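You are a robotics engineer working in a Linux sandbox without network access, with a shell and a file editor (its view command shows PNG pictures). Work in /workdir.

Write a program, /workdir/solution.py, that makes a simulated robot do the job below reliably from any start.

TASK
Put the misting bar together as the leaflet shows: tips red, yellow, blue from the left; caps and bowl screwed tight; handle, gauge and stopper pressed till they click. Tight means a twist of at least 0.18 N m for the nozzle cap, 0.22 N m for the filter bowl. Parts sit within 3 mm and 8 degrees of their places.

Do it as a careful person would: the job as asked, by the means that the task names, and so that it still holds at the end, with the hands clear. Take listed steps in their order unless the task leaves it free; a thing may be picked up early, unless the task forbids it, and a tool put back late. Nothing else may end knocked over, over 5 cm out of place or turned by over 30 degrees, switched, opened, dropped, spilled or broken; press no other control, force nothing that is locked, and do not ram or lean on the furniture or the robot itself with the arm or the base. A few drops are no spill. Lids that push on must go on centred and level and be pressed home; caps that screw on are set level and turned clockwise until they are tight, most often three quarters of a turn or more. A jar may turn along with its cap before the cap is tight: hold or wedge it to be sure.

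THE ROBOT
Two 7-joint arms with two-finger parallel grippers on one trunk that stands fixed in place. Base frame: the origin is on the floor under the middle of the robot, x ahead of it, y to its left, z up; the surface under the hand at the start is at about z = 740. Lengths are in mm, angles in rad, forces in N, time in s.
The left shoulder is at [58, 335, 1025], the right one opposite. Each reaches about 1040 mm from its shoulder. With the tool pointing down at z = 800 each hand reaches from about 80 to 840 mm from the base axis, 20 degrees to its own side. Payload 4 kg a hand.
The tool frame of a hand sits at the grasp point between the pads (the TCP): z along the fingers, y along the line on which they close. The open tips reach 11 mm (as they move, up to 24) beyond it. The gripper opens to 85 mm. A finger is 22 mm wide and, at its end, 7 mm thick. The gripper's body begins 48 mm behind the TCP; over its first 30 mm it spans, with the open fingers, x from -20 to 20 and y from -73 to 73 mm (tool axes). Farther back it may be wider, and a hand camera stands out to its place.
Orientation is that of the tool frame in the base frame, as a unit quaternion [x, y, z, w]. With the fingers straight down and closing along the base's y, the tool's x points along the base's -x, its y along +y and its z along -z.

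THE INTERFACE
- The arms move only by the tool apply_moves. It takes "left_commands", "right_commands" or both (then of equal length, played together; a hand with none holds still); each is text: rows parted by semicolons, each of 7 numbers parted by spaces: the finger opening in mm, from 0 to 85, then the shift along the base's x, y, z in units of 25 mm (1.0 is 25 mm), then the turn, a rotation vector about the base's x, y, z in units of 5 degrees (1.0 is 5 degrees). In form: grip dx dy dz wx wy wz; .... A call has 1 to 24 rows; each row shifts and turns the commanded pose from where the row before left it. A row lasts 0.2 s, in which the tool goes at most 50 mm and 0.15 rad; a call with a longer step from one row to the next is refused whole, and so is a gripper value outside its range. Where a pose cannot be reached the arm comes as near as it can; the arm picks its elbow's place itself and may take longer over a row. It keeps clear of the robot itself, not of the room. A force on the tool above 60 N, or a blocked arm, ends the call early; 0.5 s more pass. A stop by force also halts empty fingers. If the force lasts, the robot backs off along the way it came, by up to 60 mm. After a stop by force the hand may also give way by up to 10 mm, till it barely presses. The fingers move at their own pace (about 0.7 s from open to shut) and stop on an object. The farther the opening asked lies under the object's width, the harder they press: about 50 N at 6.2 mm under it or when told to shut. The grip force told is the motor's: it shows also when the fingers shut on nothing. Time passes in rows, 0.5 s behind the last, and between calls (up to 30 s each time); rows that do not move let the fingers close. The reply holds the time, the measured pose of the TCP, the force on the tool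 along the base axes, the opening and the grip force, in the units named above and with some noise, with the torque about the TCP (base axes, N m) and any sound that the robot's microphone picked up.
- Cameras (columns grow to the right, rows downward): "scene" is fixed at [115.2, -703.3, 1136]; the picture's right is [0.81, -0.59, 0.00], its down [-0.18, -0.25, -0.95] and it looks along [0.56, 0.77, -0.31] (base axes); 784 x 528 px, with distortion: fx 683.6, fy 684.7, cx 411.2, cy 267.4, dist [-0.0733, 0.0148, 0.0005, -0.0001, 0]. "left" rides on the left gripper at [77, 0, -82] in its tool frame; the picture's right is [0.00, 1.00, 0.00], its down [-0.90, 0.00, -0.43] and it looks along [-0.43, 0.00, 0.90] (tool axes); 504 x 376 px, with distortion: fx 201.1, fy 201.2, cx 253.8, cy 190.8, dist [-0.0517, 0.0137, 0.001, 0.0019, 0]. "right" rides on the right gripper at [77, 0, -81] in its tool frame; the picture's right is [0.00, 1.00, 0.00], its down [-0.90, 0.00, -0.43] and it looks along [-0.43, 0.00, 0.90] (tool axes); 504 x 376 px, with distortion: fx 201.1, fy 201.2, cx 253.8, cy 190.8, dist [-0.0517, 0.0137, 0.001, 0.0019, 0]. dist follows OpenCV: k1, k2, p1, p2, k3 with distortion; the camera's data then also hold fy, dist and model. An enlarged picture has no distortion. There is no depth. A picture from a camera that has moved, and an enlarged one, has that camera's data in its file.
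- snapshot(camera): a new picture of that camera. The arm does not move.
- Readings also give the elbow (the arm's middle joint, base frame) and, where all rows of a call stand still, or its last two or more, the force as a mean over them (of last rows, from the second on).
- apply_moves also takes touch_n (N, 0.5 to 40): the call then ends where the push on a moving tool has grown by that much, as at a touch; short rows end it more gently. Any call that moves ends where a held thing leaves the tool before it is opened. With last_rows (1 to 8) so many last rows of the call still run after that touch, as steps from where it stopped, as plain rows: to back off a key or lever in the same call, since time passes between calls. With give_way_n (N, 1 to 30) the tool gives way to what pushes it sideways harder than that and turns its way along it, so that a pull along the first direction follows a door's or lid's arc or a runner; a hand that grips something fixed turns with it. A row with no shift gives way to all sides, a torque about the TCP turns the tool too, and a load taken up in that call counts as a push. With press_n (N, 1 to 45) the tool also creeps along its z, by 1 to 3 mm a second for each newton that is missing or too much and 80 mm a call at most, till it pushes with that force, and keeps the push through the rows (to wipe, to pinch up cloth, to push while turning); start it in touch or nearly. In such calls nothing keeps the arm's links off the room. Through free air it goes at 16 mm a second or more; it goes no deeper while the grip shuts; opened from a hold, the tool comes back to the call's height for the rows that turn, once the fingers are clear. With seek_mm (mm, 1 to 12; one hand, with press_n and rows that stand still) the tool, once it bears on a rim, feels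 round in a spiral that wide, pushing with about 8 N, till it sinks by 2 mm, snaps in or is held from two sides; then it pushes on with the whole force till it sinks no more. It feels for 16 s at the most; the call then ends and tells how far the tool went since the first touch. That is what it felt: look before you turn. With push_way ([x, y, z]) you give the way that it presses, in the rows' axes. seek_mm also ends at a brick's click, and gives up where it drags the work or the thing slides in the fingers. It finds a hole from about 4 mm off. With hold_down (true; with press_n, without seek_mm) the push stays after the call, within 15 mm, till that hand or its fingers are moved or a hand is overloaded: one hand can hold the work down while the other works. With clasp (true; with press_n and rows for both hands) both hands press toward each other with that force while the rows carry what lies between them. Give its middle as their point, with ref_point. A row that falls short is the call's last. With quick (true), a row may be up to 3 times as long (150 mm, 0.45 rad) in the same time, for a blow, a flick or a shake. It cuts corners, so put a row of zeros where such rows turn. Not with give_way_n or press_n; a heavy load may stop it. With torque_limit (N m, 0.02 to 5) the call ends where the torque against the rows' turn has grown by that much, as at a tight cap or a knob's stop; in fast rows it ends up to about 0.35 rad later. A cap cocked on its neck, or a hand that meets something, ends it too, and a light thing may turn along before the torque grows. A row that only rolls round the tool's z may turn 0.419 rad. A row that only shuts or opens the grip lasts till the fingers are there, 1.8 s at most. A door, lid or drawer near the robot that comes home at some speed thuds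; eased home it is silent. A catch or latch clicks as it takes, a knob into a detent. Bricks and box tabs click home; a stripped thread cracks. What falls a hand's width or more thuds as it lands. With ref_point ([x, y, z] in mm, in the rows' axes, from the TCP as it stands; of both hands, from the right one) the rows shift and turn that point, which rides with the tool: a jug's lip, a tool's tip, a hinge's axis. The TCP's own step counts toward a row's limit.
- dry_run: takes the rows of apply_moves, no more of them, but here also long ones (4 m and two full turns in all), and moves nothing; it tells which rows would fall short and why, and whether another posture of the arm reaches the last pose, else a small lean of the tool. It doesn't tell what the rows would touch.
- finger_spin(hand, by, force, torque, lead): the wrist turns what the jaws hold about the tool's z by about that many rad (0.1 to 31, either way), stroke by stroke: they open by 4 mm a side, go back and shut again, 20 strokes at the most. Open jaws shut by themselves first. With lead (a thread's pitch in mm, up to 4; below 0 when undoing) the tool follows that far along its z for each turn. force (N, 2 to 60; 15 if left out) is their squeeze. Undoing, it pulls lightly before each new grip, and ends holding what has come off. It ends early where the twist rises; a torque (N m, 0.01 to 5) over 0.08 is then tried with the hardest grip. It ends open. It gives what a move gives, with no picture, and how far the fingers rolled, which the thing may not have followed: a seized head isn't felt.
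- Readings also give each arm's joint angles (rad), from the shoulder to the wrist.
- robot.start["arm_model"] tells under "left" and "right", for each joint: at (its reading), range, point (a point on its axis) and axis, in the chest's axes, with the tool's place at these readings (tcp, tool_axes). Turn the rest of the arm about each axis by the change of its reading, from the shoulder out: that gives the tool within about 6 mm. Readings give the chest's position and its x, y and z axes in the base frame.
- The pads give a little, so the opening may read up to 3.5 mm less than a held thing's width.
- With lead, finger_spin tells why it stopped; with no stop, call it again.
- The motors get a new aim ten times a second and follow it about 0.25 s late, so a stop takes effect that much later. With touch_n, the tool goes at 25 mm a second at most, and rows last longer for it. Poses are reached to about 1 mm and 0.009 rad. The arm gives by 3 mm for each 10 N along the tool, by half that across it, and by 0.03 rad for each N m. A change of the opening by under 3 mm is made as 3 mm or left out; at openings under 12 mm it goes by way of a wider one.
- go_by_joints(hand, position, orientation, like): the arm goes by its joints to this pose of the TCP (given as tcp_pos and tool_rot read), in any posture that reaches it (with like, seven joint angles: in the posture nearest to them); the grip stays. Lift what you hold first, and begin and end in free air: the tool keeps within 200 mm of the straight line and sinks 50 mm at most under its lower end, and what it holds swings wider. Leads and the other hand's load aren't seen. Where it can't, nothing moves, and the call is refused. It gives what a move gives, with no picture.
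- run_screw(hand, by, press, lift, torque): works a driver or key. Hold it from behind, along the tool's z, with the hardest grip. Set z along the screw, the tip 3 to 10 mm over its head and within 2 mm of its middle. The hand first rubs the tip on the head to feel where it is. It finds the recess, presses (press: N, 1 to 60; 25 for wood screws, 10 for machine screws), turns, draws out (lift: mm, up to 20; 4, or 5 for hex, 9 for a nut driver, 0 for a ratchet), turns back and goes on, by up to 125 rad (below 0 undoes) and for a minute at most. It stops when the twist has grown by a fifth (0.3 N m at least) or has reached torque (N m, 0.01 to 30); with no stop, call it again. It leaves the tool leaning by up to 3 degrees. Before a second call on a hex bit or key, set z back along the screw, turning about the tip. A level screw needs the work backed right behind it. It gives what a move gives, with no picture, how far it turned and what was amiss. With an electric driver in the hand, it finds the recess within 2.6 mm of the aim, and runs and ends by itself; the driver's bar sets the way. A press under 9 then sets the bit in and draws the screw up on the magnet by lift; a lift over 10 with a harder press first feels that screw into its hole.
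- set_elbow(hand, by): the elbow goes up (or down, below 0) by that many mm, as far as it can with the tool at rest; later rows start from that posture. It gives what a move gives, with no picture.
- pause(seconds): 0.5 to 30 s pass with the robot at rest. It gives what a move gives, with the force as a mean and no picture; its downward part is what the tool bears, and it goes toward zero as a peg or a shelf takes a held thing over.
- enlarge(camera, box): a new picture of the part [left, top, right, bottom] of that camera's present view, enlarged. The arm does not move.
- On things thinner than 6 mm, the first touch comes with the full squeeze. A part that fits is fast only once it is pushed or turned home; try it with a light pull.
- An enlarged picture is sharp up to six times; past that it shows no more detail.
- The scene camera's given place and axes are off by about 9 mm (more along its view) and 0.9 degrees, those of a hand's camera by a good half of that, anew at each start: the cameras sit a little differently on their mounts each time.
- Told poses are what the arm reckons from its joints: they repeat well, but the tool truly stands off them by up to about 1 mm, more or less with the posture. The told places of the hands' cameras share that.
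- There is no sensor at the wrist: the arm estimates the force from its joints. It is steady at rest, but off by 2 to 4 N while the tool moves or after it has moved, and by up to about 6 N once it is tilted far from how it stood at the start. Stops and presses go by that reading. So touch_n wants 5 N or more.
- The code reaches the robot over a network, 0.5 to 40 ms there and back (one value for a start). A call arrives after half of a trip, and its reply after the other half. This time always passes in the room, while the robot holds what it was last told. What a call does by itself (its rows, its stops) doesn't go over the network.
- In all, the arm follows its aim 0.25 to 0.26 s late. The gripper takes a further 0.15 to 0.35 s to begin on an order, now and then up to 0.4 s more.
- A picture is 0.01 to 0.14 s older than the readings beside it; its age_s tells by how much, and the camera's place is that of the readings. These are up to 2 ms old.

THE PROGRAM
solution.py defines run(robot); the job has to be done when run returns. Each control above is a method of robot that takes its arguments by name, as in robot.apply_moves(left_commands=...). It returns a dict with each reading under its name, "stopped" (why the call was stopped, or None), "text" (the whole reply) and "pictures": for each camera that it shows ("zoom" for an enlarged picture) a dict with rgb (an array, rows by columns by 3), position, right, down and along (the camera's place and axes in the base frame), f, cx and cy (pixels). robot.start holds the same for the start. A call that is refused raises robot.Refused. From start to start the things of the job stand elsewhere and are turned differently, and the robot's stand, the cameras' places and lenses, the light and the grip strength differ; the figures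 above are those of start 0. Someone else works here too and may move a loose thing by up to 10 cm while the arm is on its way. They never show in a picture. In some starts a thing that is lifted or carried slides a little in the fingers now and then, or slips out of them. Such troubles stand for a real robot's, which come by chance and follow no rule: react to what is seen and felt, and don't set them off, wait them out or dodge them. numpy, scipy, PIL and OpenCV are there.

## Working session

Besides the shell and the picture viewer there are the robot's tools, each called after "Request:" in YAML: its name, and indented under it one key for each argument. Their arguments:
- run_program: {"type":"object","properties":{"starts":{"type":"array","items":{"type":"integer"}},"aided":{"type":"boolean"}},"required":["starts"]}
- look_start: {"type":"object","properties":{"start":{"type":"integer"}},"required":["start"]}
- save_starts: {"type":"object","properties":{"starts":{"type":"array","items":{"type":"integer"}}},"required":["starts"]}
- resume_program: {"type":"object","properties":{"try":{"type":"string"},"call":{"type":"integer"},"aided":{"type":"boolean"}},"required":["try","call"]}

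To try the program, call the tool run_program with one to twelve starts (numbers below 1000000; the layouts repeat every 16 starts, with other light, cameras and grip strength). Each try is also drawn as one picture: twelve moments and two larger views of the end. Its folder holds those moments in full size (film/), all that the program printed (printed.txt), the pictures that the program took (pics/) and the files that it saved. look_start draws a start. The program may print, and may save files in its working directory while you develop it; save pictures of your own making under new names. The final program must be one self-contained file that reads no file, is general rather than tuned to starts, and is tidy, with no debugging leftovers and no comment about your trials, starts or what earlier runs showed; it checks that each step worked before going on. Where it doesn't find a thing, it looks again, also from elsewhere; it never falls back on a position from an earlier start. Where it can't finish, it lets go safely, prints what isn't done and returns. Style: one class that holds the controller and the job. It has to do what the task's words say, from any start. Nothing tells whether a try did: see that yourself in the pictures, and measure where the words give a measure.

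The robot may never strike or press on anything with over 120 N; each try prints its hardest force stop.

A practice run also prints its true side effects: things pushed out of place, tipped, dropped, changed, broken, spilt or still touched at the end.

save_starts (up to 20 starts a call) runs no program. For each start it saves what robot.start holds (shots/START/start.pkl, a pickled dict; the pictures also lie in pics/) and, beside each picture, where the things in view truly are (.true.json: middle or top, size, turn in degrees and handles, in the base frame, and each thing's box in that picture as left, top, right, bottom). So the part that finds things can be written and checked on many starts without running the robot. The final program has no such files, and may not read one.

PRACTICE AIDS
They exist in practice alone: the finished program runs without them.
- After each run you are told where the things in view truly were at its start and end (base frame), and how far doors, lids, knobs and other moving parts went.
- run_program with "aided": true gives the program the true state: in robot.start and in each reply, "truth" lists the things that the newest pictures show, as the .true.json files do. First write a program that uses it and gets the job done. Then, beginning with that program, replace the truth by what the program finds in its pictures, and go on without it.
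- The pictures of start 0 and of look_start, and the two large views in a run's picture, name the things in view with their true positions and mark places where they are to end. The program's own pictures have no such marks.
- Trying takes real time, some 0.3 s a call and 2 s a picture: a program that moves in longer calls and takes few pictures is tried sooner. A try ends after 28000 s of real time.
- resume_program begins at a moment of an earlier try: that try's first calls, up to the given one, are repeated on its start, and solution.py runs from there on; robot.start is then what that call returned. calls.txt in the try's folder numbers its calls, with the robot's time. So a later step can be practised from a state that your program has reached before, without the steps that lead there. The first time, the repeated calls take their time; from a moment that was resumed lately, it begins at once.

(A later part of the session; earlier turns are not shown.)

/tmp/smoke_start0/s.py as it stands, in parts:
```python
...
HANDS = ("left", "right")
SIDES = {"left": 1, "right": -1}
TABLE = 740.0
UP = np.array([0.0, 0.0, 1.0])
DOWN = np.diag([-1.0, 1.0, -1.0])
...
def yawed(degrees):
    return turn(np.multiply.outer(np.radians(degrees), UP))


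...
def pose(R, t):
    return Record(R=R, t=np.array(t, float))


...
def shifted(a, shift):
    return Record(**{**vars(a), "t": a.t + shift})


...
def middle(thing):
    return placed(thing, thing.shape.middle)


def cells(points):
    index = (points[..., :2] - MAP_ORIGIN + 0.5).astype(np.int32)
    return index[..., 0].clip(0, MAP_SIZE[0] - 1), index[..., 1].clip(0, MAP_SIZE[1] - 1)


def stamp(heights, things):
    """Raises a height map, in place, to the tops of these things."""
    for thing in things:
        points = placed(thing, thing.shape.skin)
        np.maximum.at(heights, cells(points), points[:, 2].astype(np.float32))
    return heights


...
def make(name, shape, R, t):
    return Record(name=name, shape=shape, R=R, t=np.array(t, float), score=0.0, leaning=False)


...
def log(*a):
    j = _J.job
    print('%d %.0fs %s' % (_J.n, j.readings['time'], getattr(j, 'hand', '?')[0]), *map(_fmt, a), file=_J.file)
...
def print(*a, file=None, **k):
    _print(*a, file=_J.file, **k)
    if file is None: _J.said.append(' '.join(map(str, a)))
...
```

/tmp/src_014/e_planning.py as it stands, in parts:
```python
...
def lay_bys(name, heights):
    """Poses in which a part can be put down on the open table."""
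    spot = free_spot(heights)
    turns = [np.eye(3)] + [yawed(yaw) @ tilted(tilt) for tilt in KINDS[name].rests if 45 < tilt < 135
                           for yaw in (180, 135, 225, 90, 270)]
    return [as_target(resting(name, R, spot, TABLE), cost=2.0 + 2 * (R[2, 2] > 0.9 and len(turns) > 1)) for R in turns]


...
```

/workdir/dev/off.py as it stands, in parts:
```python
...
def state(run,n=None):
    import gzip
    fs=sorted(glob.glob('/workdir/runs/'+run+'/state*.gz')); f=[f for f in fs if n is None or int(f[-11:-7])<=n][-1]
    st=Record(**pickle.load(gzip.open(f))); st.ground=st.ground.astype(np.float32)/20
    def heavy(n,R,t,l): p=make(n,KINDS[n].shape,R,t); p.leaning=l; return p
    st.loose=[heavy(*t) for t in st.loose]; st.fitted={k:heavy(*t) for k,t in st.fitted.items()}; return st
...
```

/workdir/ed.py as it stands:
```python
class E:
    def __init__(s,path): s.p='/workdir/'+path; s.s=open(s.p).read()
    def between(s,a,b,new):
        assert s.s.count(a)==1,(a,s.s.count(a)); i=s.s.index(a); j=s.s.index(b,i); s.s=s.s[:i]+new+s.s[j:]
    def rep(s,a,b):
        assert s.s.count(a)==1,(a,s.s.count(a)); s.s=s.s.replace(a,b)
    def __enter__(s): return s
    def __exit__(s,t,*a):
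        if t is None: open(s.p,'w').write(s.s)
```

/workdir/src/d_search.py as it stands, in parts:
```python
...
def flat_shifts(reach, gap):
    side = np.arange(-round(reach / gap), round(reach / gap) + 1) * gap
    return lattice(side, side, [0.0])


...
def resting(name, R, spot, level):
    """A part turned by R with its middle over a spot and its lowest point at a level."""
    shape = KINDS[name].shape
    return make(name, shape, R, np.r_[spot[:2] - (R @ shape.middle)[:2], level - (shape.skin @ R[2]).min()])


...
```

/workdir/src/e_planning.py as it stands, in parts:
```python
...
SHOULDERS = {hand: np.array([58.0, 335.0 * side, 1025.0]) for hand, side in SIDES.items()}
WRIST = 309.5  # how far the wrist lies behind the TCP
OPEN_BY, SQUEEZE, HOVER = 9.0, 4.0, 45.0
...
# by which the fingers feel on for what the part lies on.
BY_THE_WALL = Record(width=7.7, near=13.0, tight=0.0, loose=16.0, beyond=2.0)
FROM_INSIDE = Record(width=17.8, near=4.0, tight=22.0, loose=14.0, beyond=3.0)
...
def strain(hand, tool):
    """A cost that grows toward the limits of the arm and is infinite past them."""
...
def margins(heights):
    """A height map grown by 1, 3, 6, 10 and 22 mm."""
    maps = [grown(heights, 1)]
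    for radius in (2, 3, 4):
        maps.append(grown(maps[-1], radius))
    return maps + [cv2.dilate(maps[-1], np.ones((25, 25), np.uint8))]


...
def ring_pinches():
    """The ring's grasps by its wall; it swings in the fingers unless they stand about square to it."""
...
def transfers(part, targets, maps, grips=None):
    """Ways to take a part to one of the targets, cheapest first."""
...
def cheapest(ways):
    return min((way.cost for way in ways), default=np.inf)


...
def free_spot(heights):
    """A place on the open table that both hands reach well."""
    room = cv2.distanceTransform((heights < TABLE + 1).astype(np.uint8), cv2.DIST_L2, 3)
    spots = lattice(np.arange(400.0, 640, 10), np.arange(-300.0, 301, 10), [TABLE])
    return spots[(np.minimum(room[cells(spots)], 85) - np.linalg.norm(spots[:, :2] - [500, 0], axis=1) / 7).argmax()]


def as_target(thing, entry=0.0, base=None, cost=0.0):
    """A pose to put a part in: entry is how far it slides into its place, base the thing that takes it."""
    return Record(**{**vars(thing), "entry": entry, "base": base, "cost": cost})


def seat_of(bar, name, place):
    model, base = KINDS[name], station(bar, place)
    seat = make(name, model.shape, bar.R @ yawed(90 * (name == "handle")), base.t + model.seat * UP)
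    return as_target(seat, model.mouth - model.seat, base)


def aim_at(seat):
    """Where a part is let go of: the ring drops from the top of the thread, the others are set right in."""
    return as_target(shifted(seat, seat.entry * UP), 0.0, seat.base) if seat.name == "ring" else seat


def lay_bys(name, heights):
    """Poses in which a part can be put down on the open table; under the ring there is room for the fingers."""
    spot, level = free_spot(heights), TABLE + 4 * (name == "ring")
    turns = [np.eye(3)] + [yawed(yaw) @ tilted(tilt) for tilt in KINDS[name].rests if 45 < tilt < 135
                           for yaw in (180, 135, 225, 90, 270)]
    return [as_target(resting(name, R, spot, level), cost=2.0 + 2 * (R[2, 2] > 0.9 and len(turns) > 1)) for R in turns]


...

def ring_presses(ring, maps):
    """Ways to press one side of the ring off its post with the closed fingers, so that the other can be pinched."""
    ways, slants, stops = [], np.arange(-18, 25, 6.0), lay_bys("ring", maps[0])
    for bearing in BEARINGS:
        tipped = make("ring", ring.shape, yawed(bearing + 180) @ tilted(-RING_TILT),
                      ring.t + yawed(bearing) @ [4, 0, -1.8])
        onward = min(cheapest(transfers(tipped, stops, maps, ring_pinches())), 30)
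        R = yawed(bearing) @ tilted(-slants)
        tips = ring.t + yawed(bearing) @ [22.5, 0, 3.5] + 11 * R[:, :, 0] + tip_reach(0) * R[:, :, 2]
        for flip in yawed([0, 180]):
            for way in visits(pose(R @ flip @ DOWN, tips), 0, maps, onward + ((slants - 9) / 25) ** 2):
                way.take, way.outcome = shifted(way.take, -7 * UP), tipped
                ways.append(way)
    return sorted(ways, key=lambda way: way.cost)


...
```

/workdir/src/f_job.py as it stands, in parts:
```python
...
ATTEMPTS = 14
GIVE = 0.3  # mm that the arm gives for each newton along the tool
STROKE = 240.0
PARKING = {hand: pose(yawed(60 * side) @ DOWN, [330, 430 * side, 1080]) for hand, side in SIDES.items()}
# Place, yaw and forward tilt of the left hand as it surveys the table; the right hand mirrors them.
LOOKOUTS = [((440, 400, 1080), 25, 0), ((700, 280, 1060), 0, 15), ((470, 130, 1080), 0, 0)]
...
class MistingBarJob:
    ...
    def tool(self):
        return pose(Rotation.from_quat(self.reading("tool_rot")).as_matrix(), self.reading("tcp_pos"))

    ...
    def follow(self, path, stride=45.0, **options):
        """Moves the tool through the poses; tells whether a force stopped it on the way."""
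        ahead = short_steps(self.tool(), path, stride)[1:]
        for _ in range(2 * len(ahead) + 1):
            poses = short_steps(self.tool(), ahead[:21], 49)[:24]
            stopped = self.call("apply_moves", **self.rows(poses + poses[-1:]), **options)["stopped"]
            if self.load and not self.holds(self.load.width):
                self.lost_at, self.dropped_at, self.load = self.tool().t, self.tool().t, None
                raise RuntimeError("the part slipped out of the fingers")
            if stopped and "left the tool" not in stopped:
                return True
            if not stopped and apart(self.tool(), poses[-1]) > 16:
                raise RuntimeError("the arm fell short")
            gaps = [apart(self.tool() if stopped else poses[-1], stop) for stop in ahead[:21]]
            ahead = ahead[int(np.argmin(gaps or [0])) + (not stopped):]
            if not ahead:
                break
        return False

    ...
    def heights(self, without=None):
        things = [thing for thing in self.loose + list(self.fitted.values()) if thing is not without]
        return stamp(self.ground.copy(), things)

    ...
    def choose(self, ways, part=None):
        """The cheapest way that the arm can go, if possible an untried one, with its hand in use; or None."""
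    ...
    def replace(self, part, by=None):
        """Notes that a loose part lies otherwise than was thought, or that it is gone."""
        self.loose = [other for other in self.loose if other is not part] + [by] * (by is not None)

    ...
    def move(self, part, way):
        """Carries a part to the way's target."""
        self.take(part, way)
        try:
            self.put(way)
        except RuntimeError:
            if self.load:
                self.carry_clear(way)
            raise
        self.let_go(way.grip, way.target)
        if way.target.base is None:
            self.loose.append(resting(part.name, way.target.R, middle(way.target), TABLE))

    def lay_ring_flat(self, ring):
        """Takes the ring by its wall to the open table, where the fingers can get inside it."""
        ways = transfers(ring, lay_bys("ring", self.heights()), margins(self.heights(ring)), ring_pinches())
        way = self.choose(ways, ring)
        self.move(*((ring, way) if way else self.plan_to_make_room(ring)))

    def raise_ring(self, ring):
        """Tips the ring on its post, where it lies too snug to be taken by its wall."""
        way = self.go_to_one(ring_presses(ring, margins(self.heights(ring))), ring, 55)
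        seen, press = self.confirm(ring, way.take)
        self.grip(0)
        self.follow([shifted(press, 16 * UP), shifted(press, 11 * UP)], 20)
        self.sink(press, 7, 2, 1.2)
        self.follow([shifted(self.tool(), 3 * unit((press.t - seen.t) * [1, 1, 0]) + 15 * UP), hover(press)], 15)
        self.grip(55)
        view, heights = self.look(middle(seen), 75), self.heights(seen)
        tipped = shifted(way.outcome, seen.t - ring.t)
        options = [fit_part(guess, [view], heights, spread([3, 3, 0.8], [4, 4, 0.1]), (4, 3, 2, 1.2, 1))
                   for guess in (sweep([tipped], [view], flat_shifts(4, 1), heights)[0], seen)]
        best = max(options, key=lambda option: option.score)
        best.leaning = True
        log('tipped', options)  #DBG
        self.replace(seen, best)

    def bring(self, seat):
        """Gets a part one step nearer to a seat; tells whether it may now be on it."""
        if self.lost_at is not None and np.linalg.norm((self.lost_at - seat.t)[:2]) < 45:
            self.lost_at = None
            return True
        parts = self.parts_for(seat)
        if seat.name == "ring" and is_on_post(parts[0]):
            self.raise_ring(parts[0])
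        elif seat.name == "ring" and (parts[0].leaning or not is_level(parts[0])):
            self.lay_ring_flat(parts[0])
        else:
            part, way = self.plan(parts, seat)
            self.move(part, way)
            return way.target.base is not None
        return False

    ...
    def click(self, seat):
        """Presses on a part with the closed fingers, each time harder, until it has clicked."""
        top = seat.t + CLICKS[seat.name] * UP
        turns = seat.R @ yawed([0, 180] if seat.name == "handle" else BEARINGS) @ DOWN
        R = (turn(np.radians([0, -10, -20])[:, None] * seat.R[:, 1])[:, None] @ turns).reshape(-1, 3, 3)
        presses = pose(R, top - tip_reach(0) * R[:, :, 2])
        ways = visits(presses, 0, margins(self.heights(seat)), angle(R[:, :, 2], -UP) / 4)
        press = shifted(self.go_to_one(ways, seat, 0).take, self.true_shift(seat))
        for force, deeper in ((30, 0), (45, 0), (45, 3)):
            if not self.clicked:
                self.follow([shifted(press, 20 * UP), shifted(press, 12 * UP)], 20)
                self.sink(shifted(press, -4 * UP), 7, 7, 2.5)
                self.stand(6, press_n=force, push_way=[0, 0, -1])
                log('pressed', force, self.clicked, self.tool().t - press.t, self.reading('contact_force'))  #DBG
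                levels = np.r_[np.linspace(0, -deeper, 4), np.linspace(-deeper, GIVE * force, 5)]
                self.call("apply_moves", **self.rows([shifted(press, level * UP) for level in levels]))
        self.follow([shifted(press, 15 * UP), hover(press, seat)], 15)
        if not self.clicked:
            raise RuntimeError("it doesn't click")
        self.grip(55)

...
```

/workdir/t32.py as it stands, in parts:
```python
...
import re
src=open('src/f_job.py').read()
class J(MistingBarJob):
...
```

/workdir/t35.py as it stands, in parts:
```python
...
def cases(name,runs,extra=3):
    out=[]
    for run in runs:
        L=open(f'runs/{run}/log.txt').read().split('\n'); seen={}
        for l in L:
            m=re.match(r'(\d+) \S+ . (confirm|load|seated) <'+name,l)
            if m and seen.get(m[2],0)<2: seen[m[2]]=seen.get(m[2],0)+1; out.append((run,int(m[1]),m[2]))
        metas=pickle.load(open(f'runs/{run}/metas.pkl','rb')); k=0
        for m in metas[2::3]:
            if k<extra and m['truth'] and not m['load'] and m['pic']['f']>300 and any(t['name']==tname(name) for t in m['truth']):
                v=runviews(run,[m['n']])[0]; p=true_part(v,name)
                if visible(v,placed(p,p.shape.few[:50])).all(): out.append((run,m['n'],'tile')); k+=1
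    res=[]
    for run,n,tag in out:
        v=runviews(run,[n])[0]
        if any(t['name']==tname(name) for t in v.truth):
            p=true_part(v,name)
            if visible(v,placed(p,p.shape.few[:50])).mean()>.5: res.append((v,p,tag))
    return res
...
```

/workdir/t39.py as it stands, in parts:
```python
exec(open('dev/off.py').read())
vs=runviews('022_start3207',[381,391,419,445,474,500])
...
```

```bash
cd /workdir && ls runs | tr '\n' ' ' | cut -c1-900; echo; grep -il "ring" runs/00*/printed.txt runs/01[0-5]*/printed.txt runs/01[0-5]*/log.txt 2>/dev/null | tr '\n' ' '; ls *.py old* 2>/dev/null | tr '\n' ' '
```

```text
002_start0 003_start0 005_start0 006_start0 007_start0 007_start16 007_start32 007_start48 008_start113 008_start114 008_start115 008_start116 008_start128 008_start144 008_start16 008_start32 008_start48 008_start64 008_start80 008_start96 009_start117 009_start118 009_start119 009_start120 009_start121 009_start122 009_start16 009_start32 009_start48 009_start64 009_start80 009_start96 010_start160 010_start176 010_start192 010_start208 010_start224 010_start240 011_start256 011_start272 011_start288 011_start304 011_start320 011_start336 012_start352 012_start368 012_start384 012_start400 012_start416 012_start432 013_start1600 013_start1602 013_start1605 014_start1600 014_start1601 014_start1602 014_start1603 014_start1604 014_start1605 015_start1603 016_start1600 016_start1602 016_start1603 016_start1607 016_start1609 016_start1612 016_start1613 016_start1615 017_start1600 017_start

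runs/002_start0/printed.txt runs/005_start0/printed.txt runs/007_start16/printed.txt runs/008_start144/printed.txt runs/008_start48/printed.txt runs/008_start64/printed.txt runs/013_start1600/log.txt runs/013_start1602/log.txt runs/013_start1605/log.txt runs/014_start1600/log.txt runs/014_start1601/log.txt runs/014_start1602/log.txt runs/014_start1603/log.txt runs/014_start1604/log.txt runs/014_start1605/log.txt build.py ed.py mont.py pics.py pq.py solution.py t1.py t10.py t11.py t12.py t13.py t14.py t15.py t16.py t17.py t18.py t19.py t2.py t20.py t21.py t22.py t23.py t24.py t25.py t3.py t30.py t31.py t32.py t33.py t34.py t35.py t36.py t37.py t38.py t39.py t4.py t40.py t5.py t6.py t7.py t8.py t9.py 
```

```bash
cd /workdir && ls dev | tr '\n' ' '; for f in runs/007_start16 runs/008_start144 runs/008_start48 runs/008_start64 runs/010_start160 runs/011_start256; do echo "## $f"; head -12 $f/printed.txt | sed 's/ \+/ /g; s/\[ /[/g' | cut -c1-170; done
```

```text
core.py e1.py e2.py e3.py e4.py e5.py e6.py e7.py e8.py e9.py lib0.py off.py smoke.py vis0.py wrap.py ## runs/007_start16
begin Sun Jan 3 12:14:09 2027
move left [706 384 900] err [1. 0.4 0. ] [-0.23 0.11 0. ] F [0.3, -0.1, 0.9] stopped None t 2.5 real 5.6 []
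move left [706. 384. 824.3] err [-0.5 0.4 1.4] [0. -0.11 0. ] F [-1.4, 1.0, -0.2] stopped None t 3.5 real 1.9 []
move left [706. 384. 794.3] err [0.2 -0.4 -2. ] [0. 0. 0.] F [-1.0, 1.5, -0.8] stopped None t 4.6 real 2.1 []
 close t 5.7 pos [706.2, 383.7, 793.2] F [-0.7, 1.4, -1.2] T [-0.13, -0.36, -0.18] open 48.8 8.7 | stop: None | ["left joints allow a turn about the tool's z of: [0.175, 
pic 0 left closed (376, 504, 3) f 645.9 real 1.5
move left [706 384 900] err [-0.4 -0.6 -25.1] [-0.11 0. 0. ] F [-1.1, -0.7, 0.1] stopped stopped in row 3 (left hand): the held thing left the tool; the commanded pose is
move left [582.4 280.8 900. ] err [-0.5 0.3 0.4] [0.11 -0.11 0. ] F [-0.1, -0.2, -0.8] stopped None t 8.3 real 2.9 []
move left [582.4 280.8 849.3] err [0. -0.7 -0.7] [0. 0.23 0. ] F [-1.2, -0.7, 0.0] stopped None t 9.2 real 1.7 []
pic 1 left (376, 504, 3) f 610.9 real 0.7
 truth {'name': 'sealing ring', 'centre': [704.0, 385.0, 775.0], 'yaw': -91.0, 'tilt': 5, 'foot_top_z': [771.0, 779.0]}
seat at 816.0050642205679
## runs/008_start144
begin Sun Jan 3 12:24:21 2027
move left [706 384 900] err [-0.2 -0.2 -0.3] [-0.09 -0.13 -0.08] F [0.4, -1.7, -1.5] stopped None t 2.1 real 4.0 []
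move left [706. 384. 823.3] err [-0.1 0.2 0.6] [0.11 0.02 -0.08] F [-0.3, 0.0, -0.3] stopped None t 3.2 real 2.3 []
pic 0 left (376, 504, 3) f 201.1 real 1.3
{'name': 'sealing ring', 'centre': [706.0, 384.0, 776.0], 'size': [49.0, 48.0, 4.0], 'yaw': -93.0, 'tilt': 0, 'foot_top_z': [774.0, 778.0]}
move left [706. 384. 793.3] err [-0.6 -0.3 -0. ] [-0.02 0.11 -0.08] F [1.3, 0.6, 0.4] stopped None t 4.5 real 2.7 []
 close t 6.1 pos [705.5, 383.8, 793.4] F [1.4, 0.2, 0.6] T [0.09, 0.25, 0.02] open 49.0 40.4 | stop: None | ["left joints allow a turn about the tool's z of: [0.524, -6.2
pic 1 left closed (376, 504, 3) f 650.1 real 2.7
move left [706. 384. 813.3] err [0.7 -0.1 -10.7] [0. 0. 0.28] F [-0.3, 0.4, -0.1] stopped stopped in row 3 (left hand): the held thing left the tool; the commanded pose i
 t 7.2 pos [706.7, 383.9, 802.6] F [-0.3, 0.4, -0.1] T [0.01, 0.1, -0.05] open 35.7 1.5 | stop: stopped in row 3 (left hand): the held thing left the tool; the commanded 
move left [706 384 900] err [-0.1 -0.3 0.8] [-0.02 0.11 0.17] F [-2.8, -1.1, -1.5] stopped None t 8.3 real 5.1 []
move left [582.4 280.8 900. ] err [-1. 0.6 -1.1] [0.15 -0.21 -0.08] F [0.0, 0.3, -1.9] stopped None t 9.8 real 5.9 []
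## runs/008_start48
begin Sun Jan 3 12:24:58 2027
move left [706 384 900] err [-0.2 0.1 -0.1] [-0.04 0.23 0.04] F [-0.7, -0.2, 0.8] stopped None t 1.9 real 4.4 []
move left [706. 384. 823.3] err [0.7 0.5 -0.7] [-0.09 -0.13 0.04] F [-0.3, 1.4, -0.9] stopped None t 3.0 real 2.8 []
pic 0 left (376, 504, 3) f 201.1 real 2.6
{'name': 'sealing ring', 'centre': [706.0, 384.0, 776.0], 'size': [49.0, 48.0, 4.0], 'yaw': -93.0, 'tilt': 0, 'foot_top_z': [774.0, 778.0]}
move left [706. 384. 793.3] err [0. 0. 0.2] [-0.09 -0.13 0.04] F [0.7, 0.2, 0.0] stopped None t 4.0 real 2.6 []
 close t 5.7 pos [705.8, 383.5, 794.5] F [0.9, -0.7, 1.3] T [0.2, 0.21, -0.08] open 49.0 14.4 | stop: None | ["left joints allow a turn about the tool's z of: [0.698, -6.
pic 1 left closed (376, 504, 3) f 658.5 real 2.0
move left [706. 384. 813.3] err [-0.2 -1.1 -9.9] [0.21 0.15 -0.08] F [-0.1, -1.6, -0.3] stopped stopped in row 3 (left hand): the held thing left the tool; the commanded 
 t 6.6 pos [705.8, 382.9, 803.4] F [-0.1, -1.6, -0.3] T [0.27, 0.13, -0.11] open 43.9 0.0 | stop: stopped in row 3 (left hand): the held thing left the tool; the commande
move left [706 384 900] err [-0.7 -0.1 0.6] [0.21 0.15 0.04] F [0.1, -0.9, -0.4] stopped None t 7.7 real 3.1 []
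move left [582.4 280.8 900. ] err [0.3 0. -0.3] [-0.05 -0.36 0.04] F [-0.1, 0.7, -0.2] stopped None t 9.2 real 4.0 []
## runs/008_start64
begin Sun Jan 3 12:24:59 2027
move left [706 384 900] err [0.2 0. 0. ] [-0.04 0.23 0.15] F [0.1, 0.0, 0.4] stopped None t 1.9 real 5.6 []
move left [706. 384. 823.3] err [-0.4 0.1 -0.4] [0.11 0.02 0.04] F [0.3, 0.3, 1.0] stopped None t 2.8 real 2.1 []
pic 0 left (376, 504, 3) f 201.1 real 1.1
{'name': 'sealing ring', 'centre': [706.0, 384.0, 776.0], 'size': [49.0, 48.0, 4.0], 'yaw': -93.0, 'tilt': 0, 'foot_top_z': [774.0, 778.0]}
move left [706. 384. 793.3] err [0.3 -0.2 0.4] [0. 0. 0.04] F [0.6, 1.0, 0.5] stopped None t 3.9 real 2.1 []
 close t 5.2 pos [705.3, 383.9, 794.0] F [0.7, 1.0, 1.0] T [-0.02, 0.22, 0.07] open 48.8 29.7 | stop: None | ["left joints allow a turn about the tool's z of: [0.524, -6.
pic 1 left closed (376, 504, 3) f 658.5 real 1.9
move left [706. 384. 813.3] err [0.1 -0.6 -9. ] [0.13 -0.09 0.04] F [-0.3, 1.2, 0.6] stopped stopped in row 3 (left hand): the held thing left the tool; the commanded pos
 t 6.2 pos [706.1, 383.4, 804.3] F [-0.3, 1.2, 0.6] T [-0.04, -0.01, -0.03] open 44.8 0.8 | stop: stopped in row 3 (left hand): the held thing left the tool; the commande
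move left [706 384 900] err [0. -0.3 0.4] [0.13 -0.09 0.04] F [-0.6, 0.9, 0.3] stopped None t 7.4 real 3.8 []
move left [582.4 280.8 900. ] err [0.4 1.1 -0.1] [-0.04 0.23 0.04] F [0.0, 1.3, 0.1] stopped None t 9.5 real 4.5 []
## runs/010_start160
## runs/011_start256
```

```bash
cd /workdir && wc -c dev/e[5-9].py; grep -c -i ring dev/e[1-9].py | tr '\n' ' '; for f in dev/e6.py dev/e7.py; do echo "## $f"; cut -c1-200 $f | head -40; done
```

```text
 8320 dev/e5.py
 9020 dev/e6.py
 2242 dev/e7.py
 1947 dev/e8.py
 2314 dev/e9.py
23843 total
dev/e1.py:0 dev/e2.py:1 dev/e3.py:0 dev/e4.py:2 dev/e5.py:4 dev/e6.py:10 dev/e7.py:6 dev/e8.py:2 dev/e9.py:3 ## dev/e6.py
def unit(v): v=np.array(v,float); return v/np.linalg.norm(v)
def toolR(z,x):
    z=unit(z); x=np.array(x,float); x=unit(x-z*(x@z)); return np.stack([x,np.cross(z,x),z],1)
def both(d,P,R):
    r={h:d.rows(h,[P[0],P[1]*s,P[2]],R,85) for h,s in (('left',1),('right',-1))}; n=max(map(len,r.values()))
    for h in r: r[h]+=['85 0 0 0 0 0 0']*(n-len(r[h]))
    d.call('apply_moves',left_commands=';'.join(r['left']),right_commands=';'.join(r['right'])); print(d.pos('left'),d.pos('right'),d.st['left_joint angles'],d.st['right_joint angles'])
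def survey(d):
    for P,R in (((450,400,1080),DOWN),((500,130,1080),DOWN),((700,280,1060),ry(-15)@DOWN)):
        both(d,P,R)
        for h in ('left','right'):
            d.snap(h,'wide')
            for y in (0,105):
                for x in (0,152,304): d.zoom(h,[x,y,x+200,y+149],'tile')
def still(d,h,tag='rest',n=2,**kw): return cmd(d,h,[(d.grip[h],0,0,0)]*n,tag,**kw)
def where(d,h,name,xy):
    d.snap(h); c=[t for t in d.last['truth'] if name in t['name']]; c.sort(key=lambda t:np.hypot(*(np.array(t['centre'][:2])-xy))); return c[0]
def top_pick(d,h,name,xy,top,depth,w,g,R=DOWN,carry=900,lift=45):
    z=top-depth+tipz(w)
    d.move(h,[*xy,max(z+60,carry)],R,w+14); d.move(h,[*xy,z+30],R); t=where(d,h,name,xy); print(t)
    if np.hypot(*(np.array(t['centre'][:2])-xy))>3: xy=t['centre'][:2]; d.move(h,[*xy,z+30],R)
    d.move(h,[*xy,z],R,step=15); cmd(d,h,[(g,0,0,0)],'close'); zoomat(d,h,[*xy,top-depth/2],70,'closed')
    d.move(h,[*xy,z+20],R,step=lift); show(d,h); d.move(h,[*xy,carry],R); return z
def lower(d,h,mm,step=4,touch=6):
    n=int(mm/step)
    while n>0:
        r=cmd(d,h,[(d.grip[h],0,0,-step)]*min(n,24),'down',touch_n=touch); n-=24
        if r['stopped']: break
def release(d,h,g): cmd(d,h,[(g,0,0,0)],'open'); cmd(d,h,[(g,0,0,20)]*3,'up')
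N3=np.array([593.4,-84.7]);FI=np.array([582.4,280.8]);GA=np.array([586.8,138.8]);VA=np.array([584.8,205.9]);DR=np.array([595.2,-145.0])
def screw(d,h,name,near,w,g,strip,lim=.35):
    for i in range(5):
        cmd(d,h,[(g,0,0,0)],'shut')
        r=cmd(d,h,[(g,0,0,0,0,0,-12)]*24,'roll',press_n=4,torque_limit=lim); zoomat(d,h,near,70); truth(d,name,near)
        if r['stopped']: break
        cmd(d,h,[(w+14,0,0,0)],'open'); cmd(d,h,[(w+14,0,0,0,0,0,18)]*16,'back')
    still(d,h); y=[]
    cmd(d,h,[(w+14,0,0,0)],'open'); cmd(d,h,[(w+14,0,0,0,0,0,10)]*int((i*0+9)),'back'); still(d,h); zoomat(d,h,near,70); truth(d,name,near); cmd(d,h,[(g,0,0,0)],'shut')
    for i in range(6): cmd(d,h,[(g,0,0,0,0,0,-4),(g,0,0,0),(g,0,0,0)],'fine'); zoomat(d,h,near,70); truth(d,name,near)
    for i in range(strip): cmd(d,h,[(0,0,0,0,0,0,-6),(0,0,0,0),(0,0,0,0)],'hard'); zoomat(d,h,near,70); truth(d,name,near)
## dev/e7.py
def ring(d,h):
    d.call('snapshot',camera=h); return [t for t in d.last['truth'] if 'ring' in t['name']][0]
def brief(t): return '%d,%d y%d t%d f%d'%(*t['centre'][:2],t['yaw'],t['tilt'],t['foot_top_z'][0])
def oc(d,h): return '%.1f/%.1f'%(d.st[h+'_opening'],d.st[h+'_grip_force'])
def attempt(d,depth,g,dyaw,to=None,wall=False):
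    h='left'; t=ring(d,h); xy=np.array(t['centre'][:2],float); foot=t['foot_top_z'][0]
    if t['tilt']>6: print('RES skip',brief(t)); return False
    yaw=(t['yaw']+dyaw-20)%180+20; R=rz(yaw)@DOWN; o=60
    if wall: xy=xy+R[:2,1]*21.9; o=17
    z=foot+4-depth+tipz(5 if wall else 48)
    d.move(h,[*xy,z+35],R,o); t2=ring(d,h)
    if np.hypot(*(np.array(t2['centre'][:2])-t['centre'][:2]))>2: print('RES moved',brief(t2)); d.move(h,[*xy,880],R); return attempt(d,depth,g,dyaw,to,wall)
    d.move(h,[*xy,z+6],R); cmd(d,h,[(o,0,0,(z-d.pos(h)[2])/2)]*2+[(o,0,0,0)]); z0=d.pos(h)[2]-z; cmd(d,h,[(g,0,0,0)],'close'); a=oc(d,h)
    cmd(d,h,[(g,0,0,4)]*3); b=oc(d,h); t1=ring(d,h); cmd(d,h,[(g,0,0,20)]*2); cmd(d,h,[(g,40,0,0)]*2+[(g,-40,0,0)]*2); t2=ring(d,h); c=oc(d,h)
    zoomat(d,h,d.pos(h)-[0,0,15],80)
    print('RES depth',depth,'g',g,'dyaw',dyaw,'wall' if wall else '','z0 %.1f'%z0,brief(t),'|',a,'|',b,brief(t1),'|',c,brief(t2),'OK' if t2['foot_top_z'][0]>foot+40 else 'FAIL')
    if t2['foot_top_z'][0]>foot+40:
        if to is not None: d.move(h,[*to[:2],860],R); xy=to[:2]; z=z-foot+to[2]
        d.move(h,[*xy,z+12],R); d.move(h,[*xy,z+1],R,step=4)
    cmd(d,h,[(o,0,0,0)]); d.move(h,[*xy,860],R); return True
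def run(robot):
    sys.stdout=open('log.txt','w',buffering=1); s=int(os.getcwd().split('start')[-1]); d=Dev(robot); k=s//16-10
    d.move('left',[706,384,880],rz(87)@DOWN,60)
    T=(620,450,740)
    P=[[(6,47.5,0),(6,47,0),(6,46,0),(6,45,0),(6,44,0),(6,42,0)],
       [(6,47.3,0),(8,47.3,0),(10,47.3,0),(12,47.3,0),(4,47.3,0),(3,47.3,0)],
       [(6,48.3,13),(6,47.3,13),(6,47.3,6),(6,47.3,-6),(6,47.3,90),(6,46,13)],
       [(4,47,0),(4,46,0),(4,45,0),(4,44,0),(4,42,0),(4,0,0)],
       [(6,47.3,0,T),(3,47.3,0),(3.5,47,0),(3,46,0),(3,44,0),(3,47.3,13)],
       [(6,47.3,0,T),(3,0,0,None,True),(3,3,0,None,True),(3.5,0,13,None,True),(3,47.3,0),(3,45,0)]]
    for p in P[k%6]: attempt(d,*p)
```

```bash
cd /workdir && grep -h RES runs/010*/log.txt | sed 's/RES depth//; s/ dyaw//' | awk '{print $1,$3,$4,$5,$(NF-5),$(NF-2),$(NF-1),$NF}' | tr '\n' ';'; echo; grep -h RES runs/011*/log.txt runs/012*/log.txt | cut -c5-150 | head -24
```

```text
6 47.5 0 z0 47.2/0.0 t2 f773 FAIL;6 47 0 z0 47.2/0.0 t4 f771 FAIL;6 46 0 z0 46.3/0.0 t22 f764 FAIL;RES 701,384 y-94 t22 RES y-94 t22 f764;RES 701,384 y-94 t22 RES y-94 t22 f764;RES 701,384 y-94 t22 RES y-94 t22 f764;6 47.3 0 z0 47.3/0.0 t4 f771 FAIL;8 47.3 0 z0 47.6/0.8 t5 f824 OK;RES 703,383 y-92 t24 RES y-92 t24 f762;RES 703,383 y-92 t24 RES y-92 t24 f762;RES 703,383 y-92 t24 RES y-92 t24 f762;RES 703,383 y-92 t24 RES y-92 t24 f762;6 48.3 13 z0 48.4/0.0 t2 f773 FAIL;6 47.3 13 z0 47.3/0.0 t4 f771 FAIL;6 47.3 6 z0 47.3/0.0 t21 f761 FAIL;RES 703,386 y-104 t21 RES y-104 t21 f761;RES 703,386 y-104 t21 RES y-104 t21 f761;RES 703,386 y-104 t21 RES y-104 t21 f761;4 47 0 z0 47.2/0.1 t2 f773 FAIL;4 46 0 z0 46.5/0.1 t2 f773 FAIL;4 45 0 z0 44.6/0.0 t4 f771 FAIL;4 44 0 z0 43.2/0.0 t5 f771 FAIL;4 42 0 z0 40.9/0.1 t20 f760 FAIL;RES 701,380 y-96 t20 RES y-96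 t20 f760;6 47.3 0 z0 47.2/0.0 t2 f773 FAIL;3 47.3 0 z0 47.2/0.1 t11 f768 FAIL;RES 703,383 y-94 t11 RES y-94 t11 f768;RES 703,383 y-94 t11 RES y-94 t11 f768;RES 703,383 y-94 t11 RES y-94 t11 f768;RES 703,383 y-94 t11 RES y-94 t11 f768;6 47.3 0 z0 47.5/0.8 t0 f825 OK;3 0 0 wall 7.2/39.4 t0 f792 OK;3 3 0 wall 2.9/0.1 t0 f740 FAIL;3.5 0 13 wall 7.9/38.7 t0 f793 OK;3 47.3 0 z0 47.2/0.0 t0 f740 FAIL;3 45 0 z0 45.1/0.1 t0 f740 FAIL;
0 at 60.4/0.1 z793.1 F[-1.9, -1.5, -0.2] 706,384 y-93 t0 f774
2 shut 47.6/8.6 z793.0 F[-1.7, -1.5, -0.2] 707,383 y-93 t2 f774
4 rest 47.6/8.6 z793.0 F[-1.6, -1.5, -0.2] 707,383 y-93 t2 f774
6 up 0.6 47.6/8.4 z793.0 F[-1.7, -1.6, -0.2] 707,383 y-93 t2 f774
8 up 0.6 47.6/6.9 z794.3 F[-1.5, -1.9, -0.3] 707,383 y-93 t2 f774
10 up 1 47.2/6.3 z794.9 F[-1.4, -1.9, -0.6] 707,383 y-93 t2 f774
12 up 1 47.2/5.4 z796.0 F[-1.3, -2.1, -0.2] 707,383 y-93 t3 f774
14 up 2 45.2/0.0 z798.2 F[-1.5, -1.3, 0.5] 706,384 y-94 t2 f773
16 up 2 45.2/0.1 z800.2 F[-1.0, -0.9, 0.0] 706,384 y-94 t2 f773
18 up 4 45.2/0.2 z804.2 F[-0.9, 0.1, 0.8] 706,384 y-94 t2 f773
20 up 10 45.2/0.0 z814.3 F[-1.1, 0.7, 0.8] 706,384 y-94 t2 f773
0 at 60.4/0.0 z792.3 F[0.8, -1.2, 0.2] 706,384 y-93 t0 f774
2 shut 47.6/48.2 z792.5 F[0.5, -1.0, 0.1] 706,384 y-93 t1 f774
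4 rest 47.6/48.6 z792.5 F[0.3, -1.2, 0.0] 706,384 y-93 t1 f774
6 up 0.6 47.6/48.2 z792.5 F[0.3, -1.0, 0.1] 706,384 y-93 t1 f774
8 up 0.6 0.0/39.8 z803.4 F[0.6, -1.1, -1.4] 713,386 y-86 t23 f760
10 up 1 0.0/38.9 z805.1 F[1.0, -1.8, -1.3] 713,386 y-86 t22 f760
12 up 1 0.0/39.5 z806.0 F[0.8, -1.1, -1.5] 713,386 y-86 t22 f760
14 up 2 0.0/39.4 z808.1 F[0.9, -0.9, -1.4] 713,386 y-86 t22 f760
16 up 2 0.0/39.4 z810.0 F[0.7, -0.3, -0.8] 713,386 y-86 t22 f760
18 up 4 0.0/38.3 z814.3 F[0.8, -0.3, 0.6] 713,386 y-86 t22 f760
20 up 10 0.0/39.4 z823.7 F[1.0, 0.1, -1.3] 713,386 y-86 t22 f760
0 shut 47.6/1.0 z790.8 F[-0.5, 2.0, 1.2] 707,384 y-93 t3 f774
2 up 1 47.6/1.0 z791.8 F[-0.7, 1.6, 1.4] 707,384 y-93 t3 f775
```

```bash
cd /workdir && grep -n -B9 -A7 "bowl for filter: the arm fell" runs/022_start3205/log.txt | sed 's/ \+/ /g; s/\[ /[/g' | cut -c1-200; grep -B5 -A6 "gauge for gauge: the arm fell" runs/022_start3205/log.txt | sed 's/ \+/ /g; s/\[ /[/g' | cut -c1-170;  grep -B6 -A3 "stopper for drain: the arm c" runs/022_start3205/log.txt | sed 's/ \+/ /g; s/\[ /[/g' | cut -c1-220; grep -E "^ *(456|457|604|605|606|638|639|640)\b" runs/022_start3205/calls.txt | cut -c1-330
```

```text
182-440 615s l seated <cartridge [568.7 210.7 837. ] t0 h8 s0.00 |err[0.7 0.7 0. ] t0 y30> <cartridge [568.7 210.7 837.4] t2 h8 s0.60 |err[0.7 0.7 0.4] t0 y30> 1.00 True
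183-440 615s l === STEP bowl filter real 1385 cpu 50
184-443 621s r dry right 3.62 ([363. 201.5 780.4] sl31@-51 yaw-51) ([570.9 194.5 863.4] sl60@98 yaw-82) right hand would fall short: row 3 (row 3: the arm would meet the other arm; short by 25.0 mm an
185-444 621s r way right 4.12 failed False 1 ([365.7 198.1 783.1] sl16@-51 yaw-51) ([551.1 203.4 859.1] sl75@23 yaw-157)
186-447 625s r confirm <bowl [375.2 186.1 764.2] t91 h-51 s0.85 |err[0.2 0.1 0.2] t91 y-141> <bowl [376. 185.2 764.5] t90 h-50 s0.69 |err[1. -0.8 0.5] t91 y-141>
187-448 629s r sink 0.06 [2.3 -2.1 -0.2]
188-449 630s r gripped True 46.60 46.8 29.7 [0.2 -0.8 0.2]
189-454 639s r load <bowl [568.8 211.1 949.9] t0 h23 s0.00 |err[-0.2 1.1 -1.1] t1 y112> <bowl [568.1 210.2 951.4] t1 h23 s0.78 |err[-0.9 0.2 0.4] t1 y112> shift [1.2 0.5 -1.4] turn [0. -1. 0.3]
190-455 639s r base filter [0. 0. 0.] 0.00 0.00
191:bowl for filter: the arm fell short
192-461 655s r sink 43.30 [2.1 0.6 0.1]
193-463 657s r sink 43.30 [2.5 0.5 -0.5]
194-467 661s r way right 0.09 failed False 2 ([478.2 -59.3 954. ] sl18@90 yaw-90) None
195-476 664s r way right 1.39 failed False 2 ([404.1 -63.3 938.8] sl18@30 yaw30) None
196-484 668s r found nearby [<bowl [477.2 -21.5 764.6] t91 h-49 s0.70 |err[-1.8 0.5 0.6] t91 y-142>]
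197-485 668s r way right 1.89 failed False 2 ([464.4 -6.6 780.6] sl31@-49 yaw-49) ([570.9 194.5 863.4] sl60@98 yaw-82)
198-488 674s r confirm <bowl [477.2 -21.5 764.6] t91 h-49 s0.70 |err[-1.8 0.5 0.6] t91 y-142> <bowl [478. -21. 764.7] t91 h-52 s0.78 |err[-1. 1. 0.7] t91 y-142>
599 854s l sink 3.66 [0.2 1.2 1.6]
600 856s l pressed 30 False [0.9 -0.7 -0.6] [-8.3 5.8 29.4]
603 861s l sink 3.76 [-1.3 1.7 5.5]
604 863s l ! apply_moves ['heard: snap'] ([589.8 69.2 853.6] sl1@-68 yaw8)
604 863s l pressed 45 True [0.5 -0.9 -1.6] [-13. 7.1 44.2]
gauge for gauge: the arm fell short
608 867s l seated <gauge [587.9 70.1 810. ] t0 h8 s0.00 |err[-0.1 0.1 1. ] t0 y-79> <gauge [588.3 70.1 809.9] t0 h10 s0.98 |err[0.3 0.1 0.9] t0 y-79> 0.96 True
609 867s l way left 0.00 failed False 2 ([587.9 70.1 855.2] sl0@0 yaw38) None
612 869s l base gauge [0.7 0.4 0. ] 0.91 0.72
615 872s l seated <gauge [587.9 70.1 810. ] t0 h8 s0.00 |err[-0.1 0.1 1. ] t0 y-79> <gauge [588.2 70.2 809.9] t0 h10 s0.97 |err[0.2 0.2 0.9] t0 y-79> 1.00 True
615 872s l === STEP stopper drain real 1882 cpu 62
616 872s l way left 9.58 failed False 2 ([805.9 65.2 767.6] sl30@-40 yaw141) ([471.1 -20. 768.3] sl15@-0 yaw180)
627 890s l sink 7.03 [0.5 1.3 -1.1]
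627 890s l put stopper 0 gap 1.03
632 896s r way right 4.00 failed False 2 ([470. -0.7 767.4] sl15@-90 yaw-90) ([629.2 -231.2 824.3] sl75@98 yaw-82)
635 900s r confirm <stopper [470. -20. 747.3] t90 h90 s0.00 |err[1. 1. 0.3] t90 y1> <stopper [469.8 -20.9 747.6] t89 h92 s0.87 |err[0.8 0.1 0.6] t90 y1>
636 903s r sink -0.19 [0.7 -1. 0.8]
637 904s r gripped True 14.80 14.9 23.6 [0.4 -0.6 -0.1]
stopper for drain: the arm can't get there
643 909s r sink 27.60 [1. -0.8 1.1]
645 912s r sink 27.10 [1.6 0. -0.5]
649 916s r way right 0.09 failed False 2 ([470.6 -67.4 954. ] sl18@90 yaw-90) None
456 640.7 s apply_moves
457 645.6 s apply_moves
604 862.7 s apply_moves
605 864.8 s apply_moves
606 866.3 s apply_moves
638 904.9 s apply_moves
639 905.0 s dry_run
640 905.0 s dry_run
```

```bash
cd /workdir && python3 - <<'EOF'
from ed import E
with E('src/e_planning.py') as e:
    e.rep("loose=16.0, beyond=2.0)","loose=16.0, beyond=4.5)")
    e.rep("""WRIST = 309.5""","""PARKING = {hand: pose(yawed(60 * side) @ DOWN, [330, 430 * side, 1080]) for hand, side in SIDES.items()}
WRIST = 309.5""")
    e.rep('''    """Poses in which a part can be put down on the open table; under the ring there is room for the fingers."""
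    spot, level = free_spot(heights), TABLE + 4 * (name == "ring")
''','''    """Poses in which a part can be put down on the open table."""
    spot = free_spot(heights)
''')
    e.rep("resting(name, R, spot, level), cost=2.0","resting(name, R, spot, TABLE), cost=2.0")
    e.rep('''def ring_presses(ring, maps):''','''def ring_stops(ring, seat, maps):
    """Level places near the ring, on a tray or the table, from which it can be taken on to its seat."""
    spots, patch, stops = ring.t + flat_shifts(330, 6), flat_shifts(30, 7.5), []
    ground = maps[0][cells(spots[:, None] + patch[np.linalg.norm(patch, axis=1) < 31])]
    spots[:, 2] = ground.max(1)
    costs = np.minimum(*(strain(hand, pose(PARKING[hand].R, spots + 25 * UP)) for hand in HANDS))
    costs += np.linalg.norm(spots - ring.t, axis=1) / 40
    costs[(np.ptp(ground, axis=1) > 1.5) | (spots[:, 2] > TABLE + 25) | (spots[:, 0] < 400)] = np.inf
    while len(stops) < 8 and np.isfinite(costs.min()):
        flat = make("ring", ring.shape, np.eye(3), spots[costs.argmin()])
        onward = cheapest(transfers(flat, [aim_at(seat)], maps))
        stops.append(as_target(shifted(flat, 4 * UP), cost=costs.min() + onward))
        costs[np.linalg.norm(spots - flat.t, axis=1) < 35 + 10 * len(stops)] = np.inf
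    return sorted(stops, key=lambda stop: stop.cost)[:3]


def ring_presses(ring, seat, maps):''')
    e.rep('lay_bys("ring", maps[0])','ring_stops(ring, seat, maps)')
with E('src/f_job.py') as e:
    e.rep("""GIVE = 0.3  # mm that the arm gives for each newton along the tool
""","")
    e.rep("""PARKING = {hand: pose(yawed(60 * side) @ DOWN, [330, 430 * side, 1080]) for hand, side in SIDES.items()}
""","")
    e.rep("np.linspace(-deeper, GIVE * force, 5)","np.linspace(-deeper, force, 6)")
    e.rep("""            self.loose.append(resting(part.name, way.target.R, middle(way.target), TABLE))
""","""            spot = middle(way.target)
            self.loose.append(resting(part.name, way.target.R, spot, self.ground[cells(spot)]))
""")
    e.rep('''    def lay_ring_flat(self, ring):
        """Takes the ring by its wall to the open table, where the fingers can get inside it."""
        ways = transfers(ring, lay_bys("ring", self.heights()), margins(self.heights(ring)), ring_pinches())
        way = self.choose(ways, ring)
''','''    def lay_ring_flat(self, ring, seat):
        """Takes the ring by its wall to a level place, where the fingers can get inside it."""
        maps = margins(self.heights(ring))
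        way = self.choose(transfers(ring, ring_stops(ring, seat, maps), maps, ring_pinches()), ring)
''')
    e.rep("def raise_ring(self, ring):","def raise_ring(self, ring, seat):")
    e.rep("ring_presses(ring, margins","ring_presses(ring, seat, margins")
    e.rep("self.raise_ring(parts[0])","self.raise_ring(parts[0], seat)")
    e.rep("self.lay_ring_flat(parts[0])","self.lay_ring_flat(parts[0], seat)")
    e.rep("""                raise RuntimeError("the arm fell short")""","""                log('short', self.tool(), poses[-1], self.readings['text'][:260].replace('\\n', ' '))  #DBG
                raise RuntimeError("the arm fell short")""")
EOF
grep -n "^def shifted\|^def make\|^def cells\|^def pose\|^def apart" -A4 src/*.py | cut -d- -f3- | head -34
cat > t41.py <<'EOF'
exec(open('dev/off.py').read())
for run in sorted(glob.glob('runs/019*')+glob.glob('runs/02[12]*')):
    run=run[5:]; n=int([l for l in open(f'runs/{run}/log.txt') if 'STEP ring' in l][0].split()[0]); st=state(run,n)
    ring=[p for p in st.loose if p.name=='ring'][0]; H=stamp(st.ground.copy(),[p for p in st.loose if p is not ring]+list(st.fitted.values())); maps=margins(H); seat=seat_of(st.bar,'ring','filter')
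    t=time.time(); S=ring_stops(ring,seat,maps); W=ring_presses(ring,seat,maps); w=transfers(W[0].outcome,S,maps,ring_pinches())[0]
    print(run,ring.t.round(),[((s.t-ring.t).round().astype(int).tolist(),round(float(s.cost),1)) for s in S],'%.1f'%W[0].cost,W[0].hand[0],w.hand[0],[s is w.target for s in S].index(True),'%.1fs'%(time.time()-t))
EOF
python3 t41.py
```

```text
src/a_geometry.py:57:def pose(R, t):
    return Record(R=R, t=np.array(t, float))


def compose(a, b):

src/a_geometry.py:69:def shifted(a, shift):
    return Record(**{**vars(a), "t": a.t + shift})


src/a_geometry.py:73:def apart(a, b):
    """How far two poses differ, with a degree counting as 2 mm."""
    return np.linalg.norm(a.t - b.t) + 2 * np.degrees(np.linalg.norm(twist(a.R @ b.R.T)))



src/a_geometry.py:193:def cells(points):
    index = (points[..., :2] - MAP_ORIGIN + 0.5).astype(np.int32)
    return index[..., 0].clip(0, MAP_SIZE[0] - 1), index[..., 1].clip(0, MAP_SIZE[1] - 1)



src/c_vision.py:198:def make(name, shape, R, t):
    return Record(name=name, shape=shape, R=R, t=np.array(t, float), score=0.0, leaning=False)


def read_picture(picture, gains):

src/e_planning.py:131:def pose_costs(tool, openings, maps, extra):
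    """For each hand, the cost of each of these poses of the tool."""
    strains = {hand: strain(hand, tool) + extra for hand in HANDS}
    near = crowding(tool, openings, maps, np.isfinite(np.minimum(*strains.values())))
    return {hand: cost + near for hand, cost in strains.items()}Traceback (most recent call last):
  File "/workdir/t41.py", line 5, in <module>
    t=time.time(); S=ring_stops(ring,seat,maps); W=ring_presses(ring,seat,maps); w=transfers(W[0].outcome,S,maps,ring_pinches())[0]
                     ~~~~~~~~~~^^^^^^^^^^^^^^^^
  File "<string>", line 1193, in ring_stops
  File "<string>", line 1193, in <genexpr>
  File "<string>", line 903, in strain
    raise ValueError('all input arrays must have the same shape')
ValueError: all input arrays must have the same shape
```

```bash
cd /workdir && python3 - <<'EOF'
from ed import E
with E('src/e_planning.py') as e:
    e.rep("""    costs = np.minimum(*(strain(hand, pose(PARKING[hand].R, spots + 25 * UP)) for hand in HANDS))
    costs += np.linalg.norm(spots - ring.t, axis=1) / 40
""","""    tools = {hand: pose(np.tile(PARKING[hand].R, (len(spots), 1, 1)), spots + 25 * UP) for hand in HANDS}
    costs = np.minimum(*(strain(hand, tools[hand]) for hand in HANDS)) + np.linalg.norm(spots - ring.t, axis=1) / 40
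""")
EOF
python3 t41.py
```

```text
019_start3200 [706. 383. 774.] [([0, -54, -7], 5.2), ([-72, 0, -30], 5.8), ([0, 72, -30], 5.8)] 7.3 l l 0 2.4s
019_start3201 [722. 215. 774.] [([-24, 66, -30], 5.8), ([-66, 42, -30], 6.0), ([-12, 114, -30], 6.8)] 7.4 l l 0 2.4s
019_start3202 [754.   4. 774.] [([-48, 114, -30], 7.4), ([-78, -42, -30], 7.6), ([-60, 60, -30], 7.7)] 11.8 l l 0 1.2s
019_start3204 [637. 314. 774.] [([0, -54, -7], 5.2), ([0, 72, -30], 5.8), ([-72, 0, -30], 5.8)] 6.7 l l 0 2.8s
019_start3208 [708. 288. 774.] [([0, -54, -7], 5.2), ([-66, 12, -30], 5.7), ([0, 72, -30], 5.8)] 7.0 l l 0 2.5s
019_start3213 [736. 422. 774.] [([6, -54, -7], 5.8), ([-36, 66, -30], 5.9), ([-90, 78, -30], 6.9)] 7.8 l l 0 2.1s
019_start3214 [694. 439. 774.] [([12, -54, -7], 5.2), ([-66, -24, -30], 5.8), ([-54, 54, -30], 5.9)] 7.0 l l 0 2.3s
019_start3215 [813. 152. 774.] [([-84, 54, -30], 6.9), ([-90, 6, -30], 6.9), ([-72, 108, -30], 7.8)] 11.8 l l 0 1.0s
021_start3203 [758. 279. 774.] [([-72, 6, -30], 5.8), ([-24, 72, -30], 6.0), ([-78, 54, -30], 6.3)] 7.6 l l 0 2.3s
021_start3230 [693. 439. 774.] [([12, -54, -7], 5.2), ([-60, -36, -30], 5.8), ([-54, 54, -30], 5.9)] 6.7 l l 0 2.6s
022_start3205 [729. 277. 774.] [([-12, -54, -7], 2.7), ([-66, 12, -30], 3.2), ([6, 72, -30], 3.5)] 4.9 l l 0 2.1s
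022_start3206 [697. 253. 774.] [([12, -54, -7], 5.2), ([-72, 24, -30], 5.9), ([18, 78, -30], 6.0)] 6.7 l l 0 2.5s
022_start3207 [703. 148. 774.] [([0, 72, -30], 3.3), ([-72, 30, -30], 3.4), ([0, -54, -7], 3.5)] 4.8 l l 0 2.5s
022_start3209 [749. 393. 774.] [([-30, 66, -30], 5.8), ([-72, 42, -30], 6.1), ([-36, -96, -30], 6.5)] 7.6 l l 0 2.1s
022_start3210 [719. 529. 774.] [([-6, -54, -7], 5.2), ([-66, 18, -30], 5.7), ([-72, -42, -30], 6.1)] 6.9 l l 0 2.3s
022_start3211 [685. 399. 774.] [([0, -54, -7], 5.2), ([0, 72, -30], 5.8), ([-72, 36, -30], 6.0)] 7.0 l l 0 2.4s
022_start3212 [828. 117. 774.] [([-102, 90, -30], 5.1), ([-96, 138, -30], 5.8), ([-144, 108, -30], 5.9)] 11.8 l l 0 0.8s
022_start3224 [708. 287. 774.] [([0, -54, -7], 5.2), ([-66, 24, -30], 5.8), ([0, 72, -30], 5.8)] 7.0 l l 0 2.4s
```

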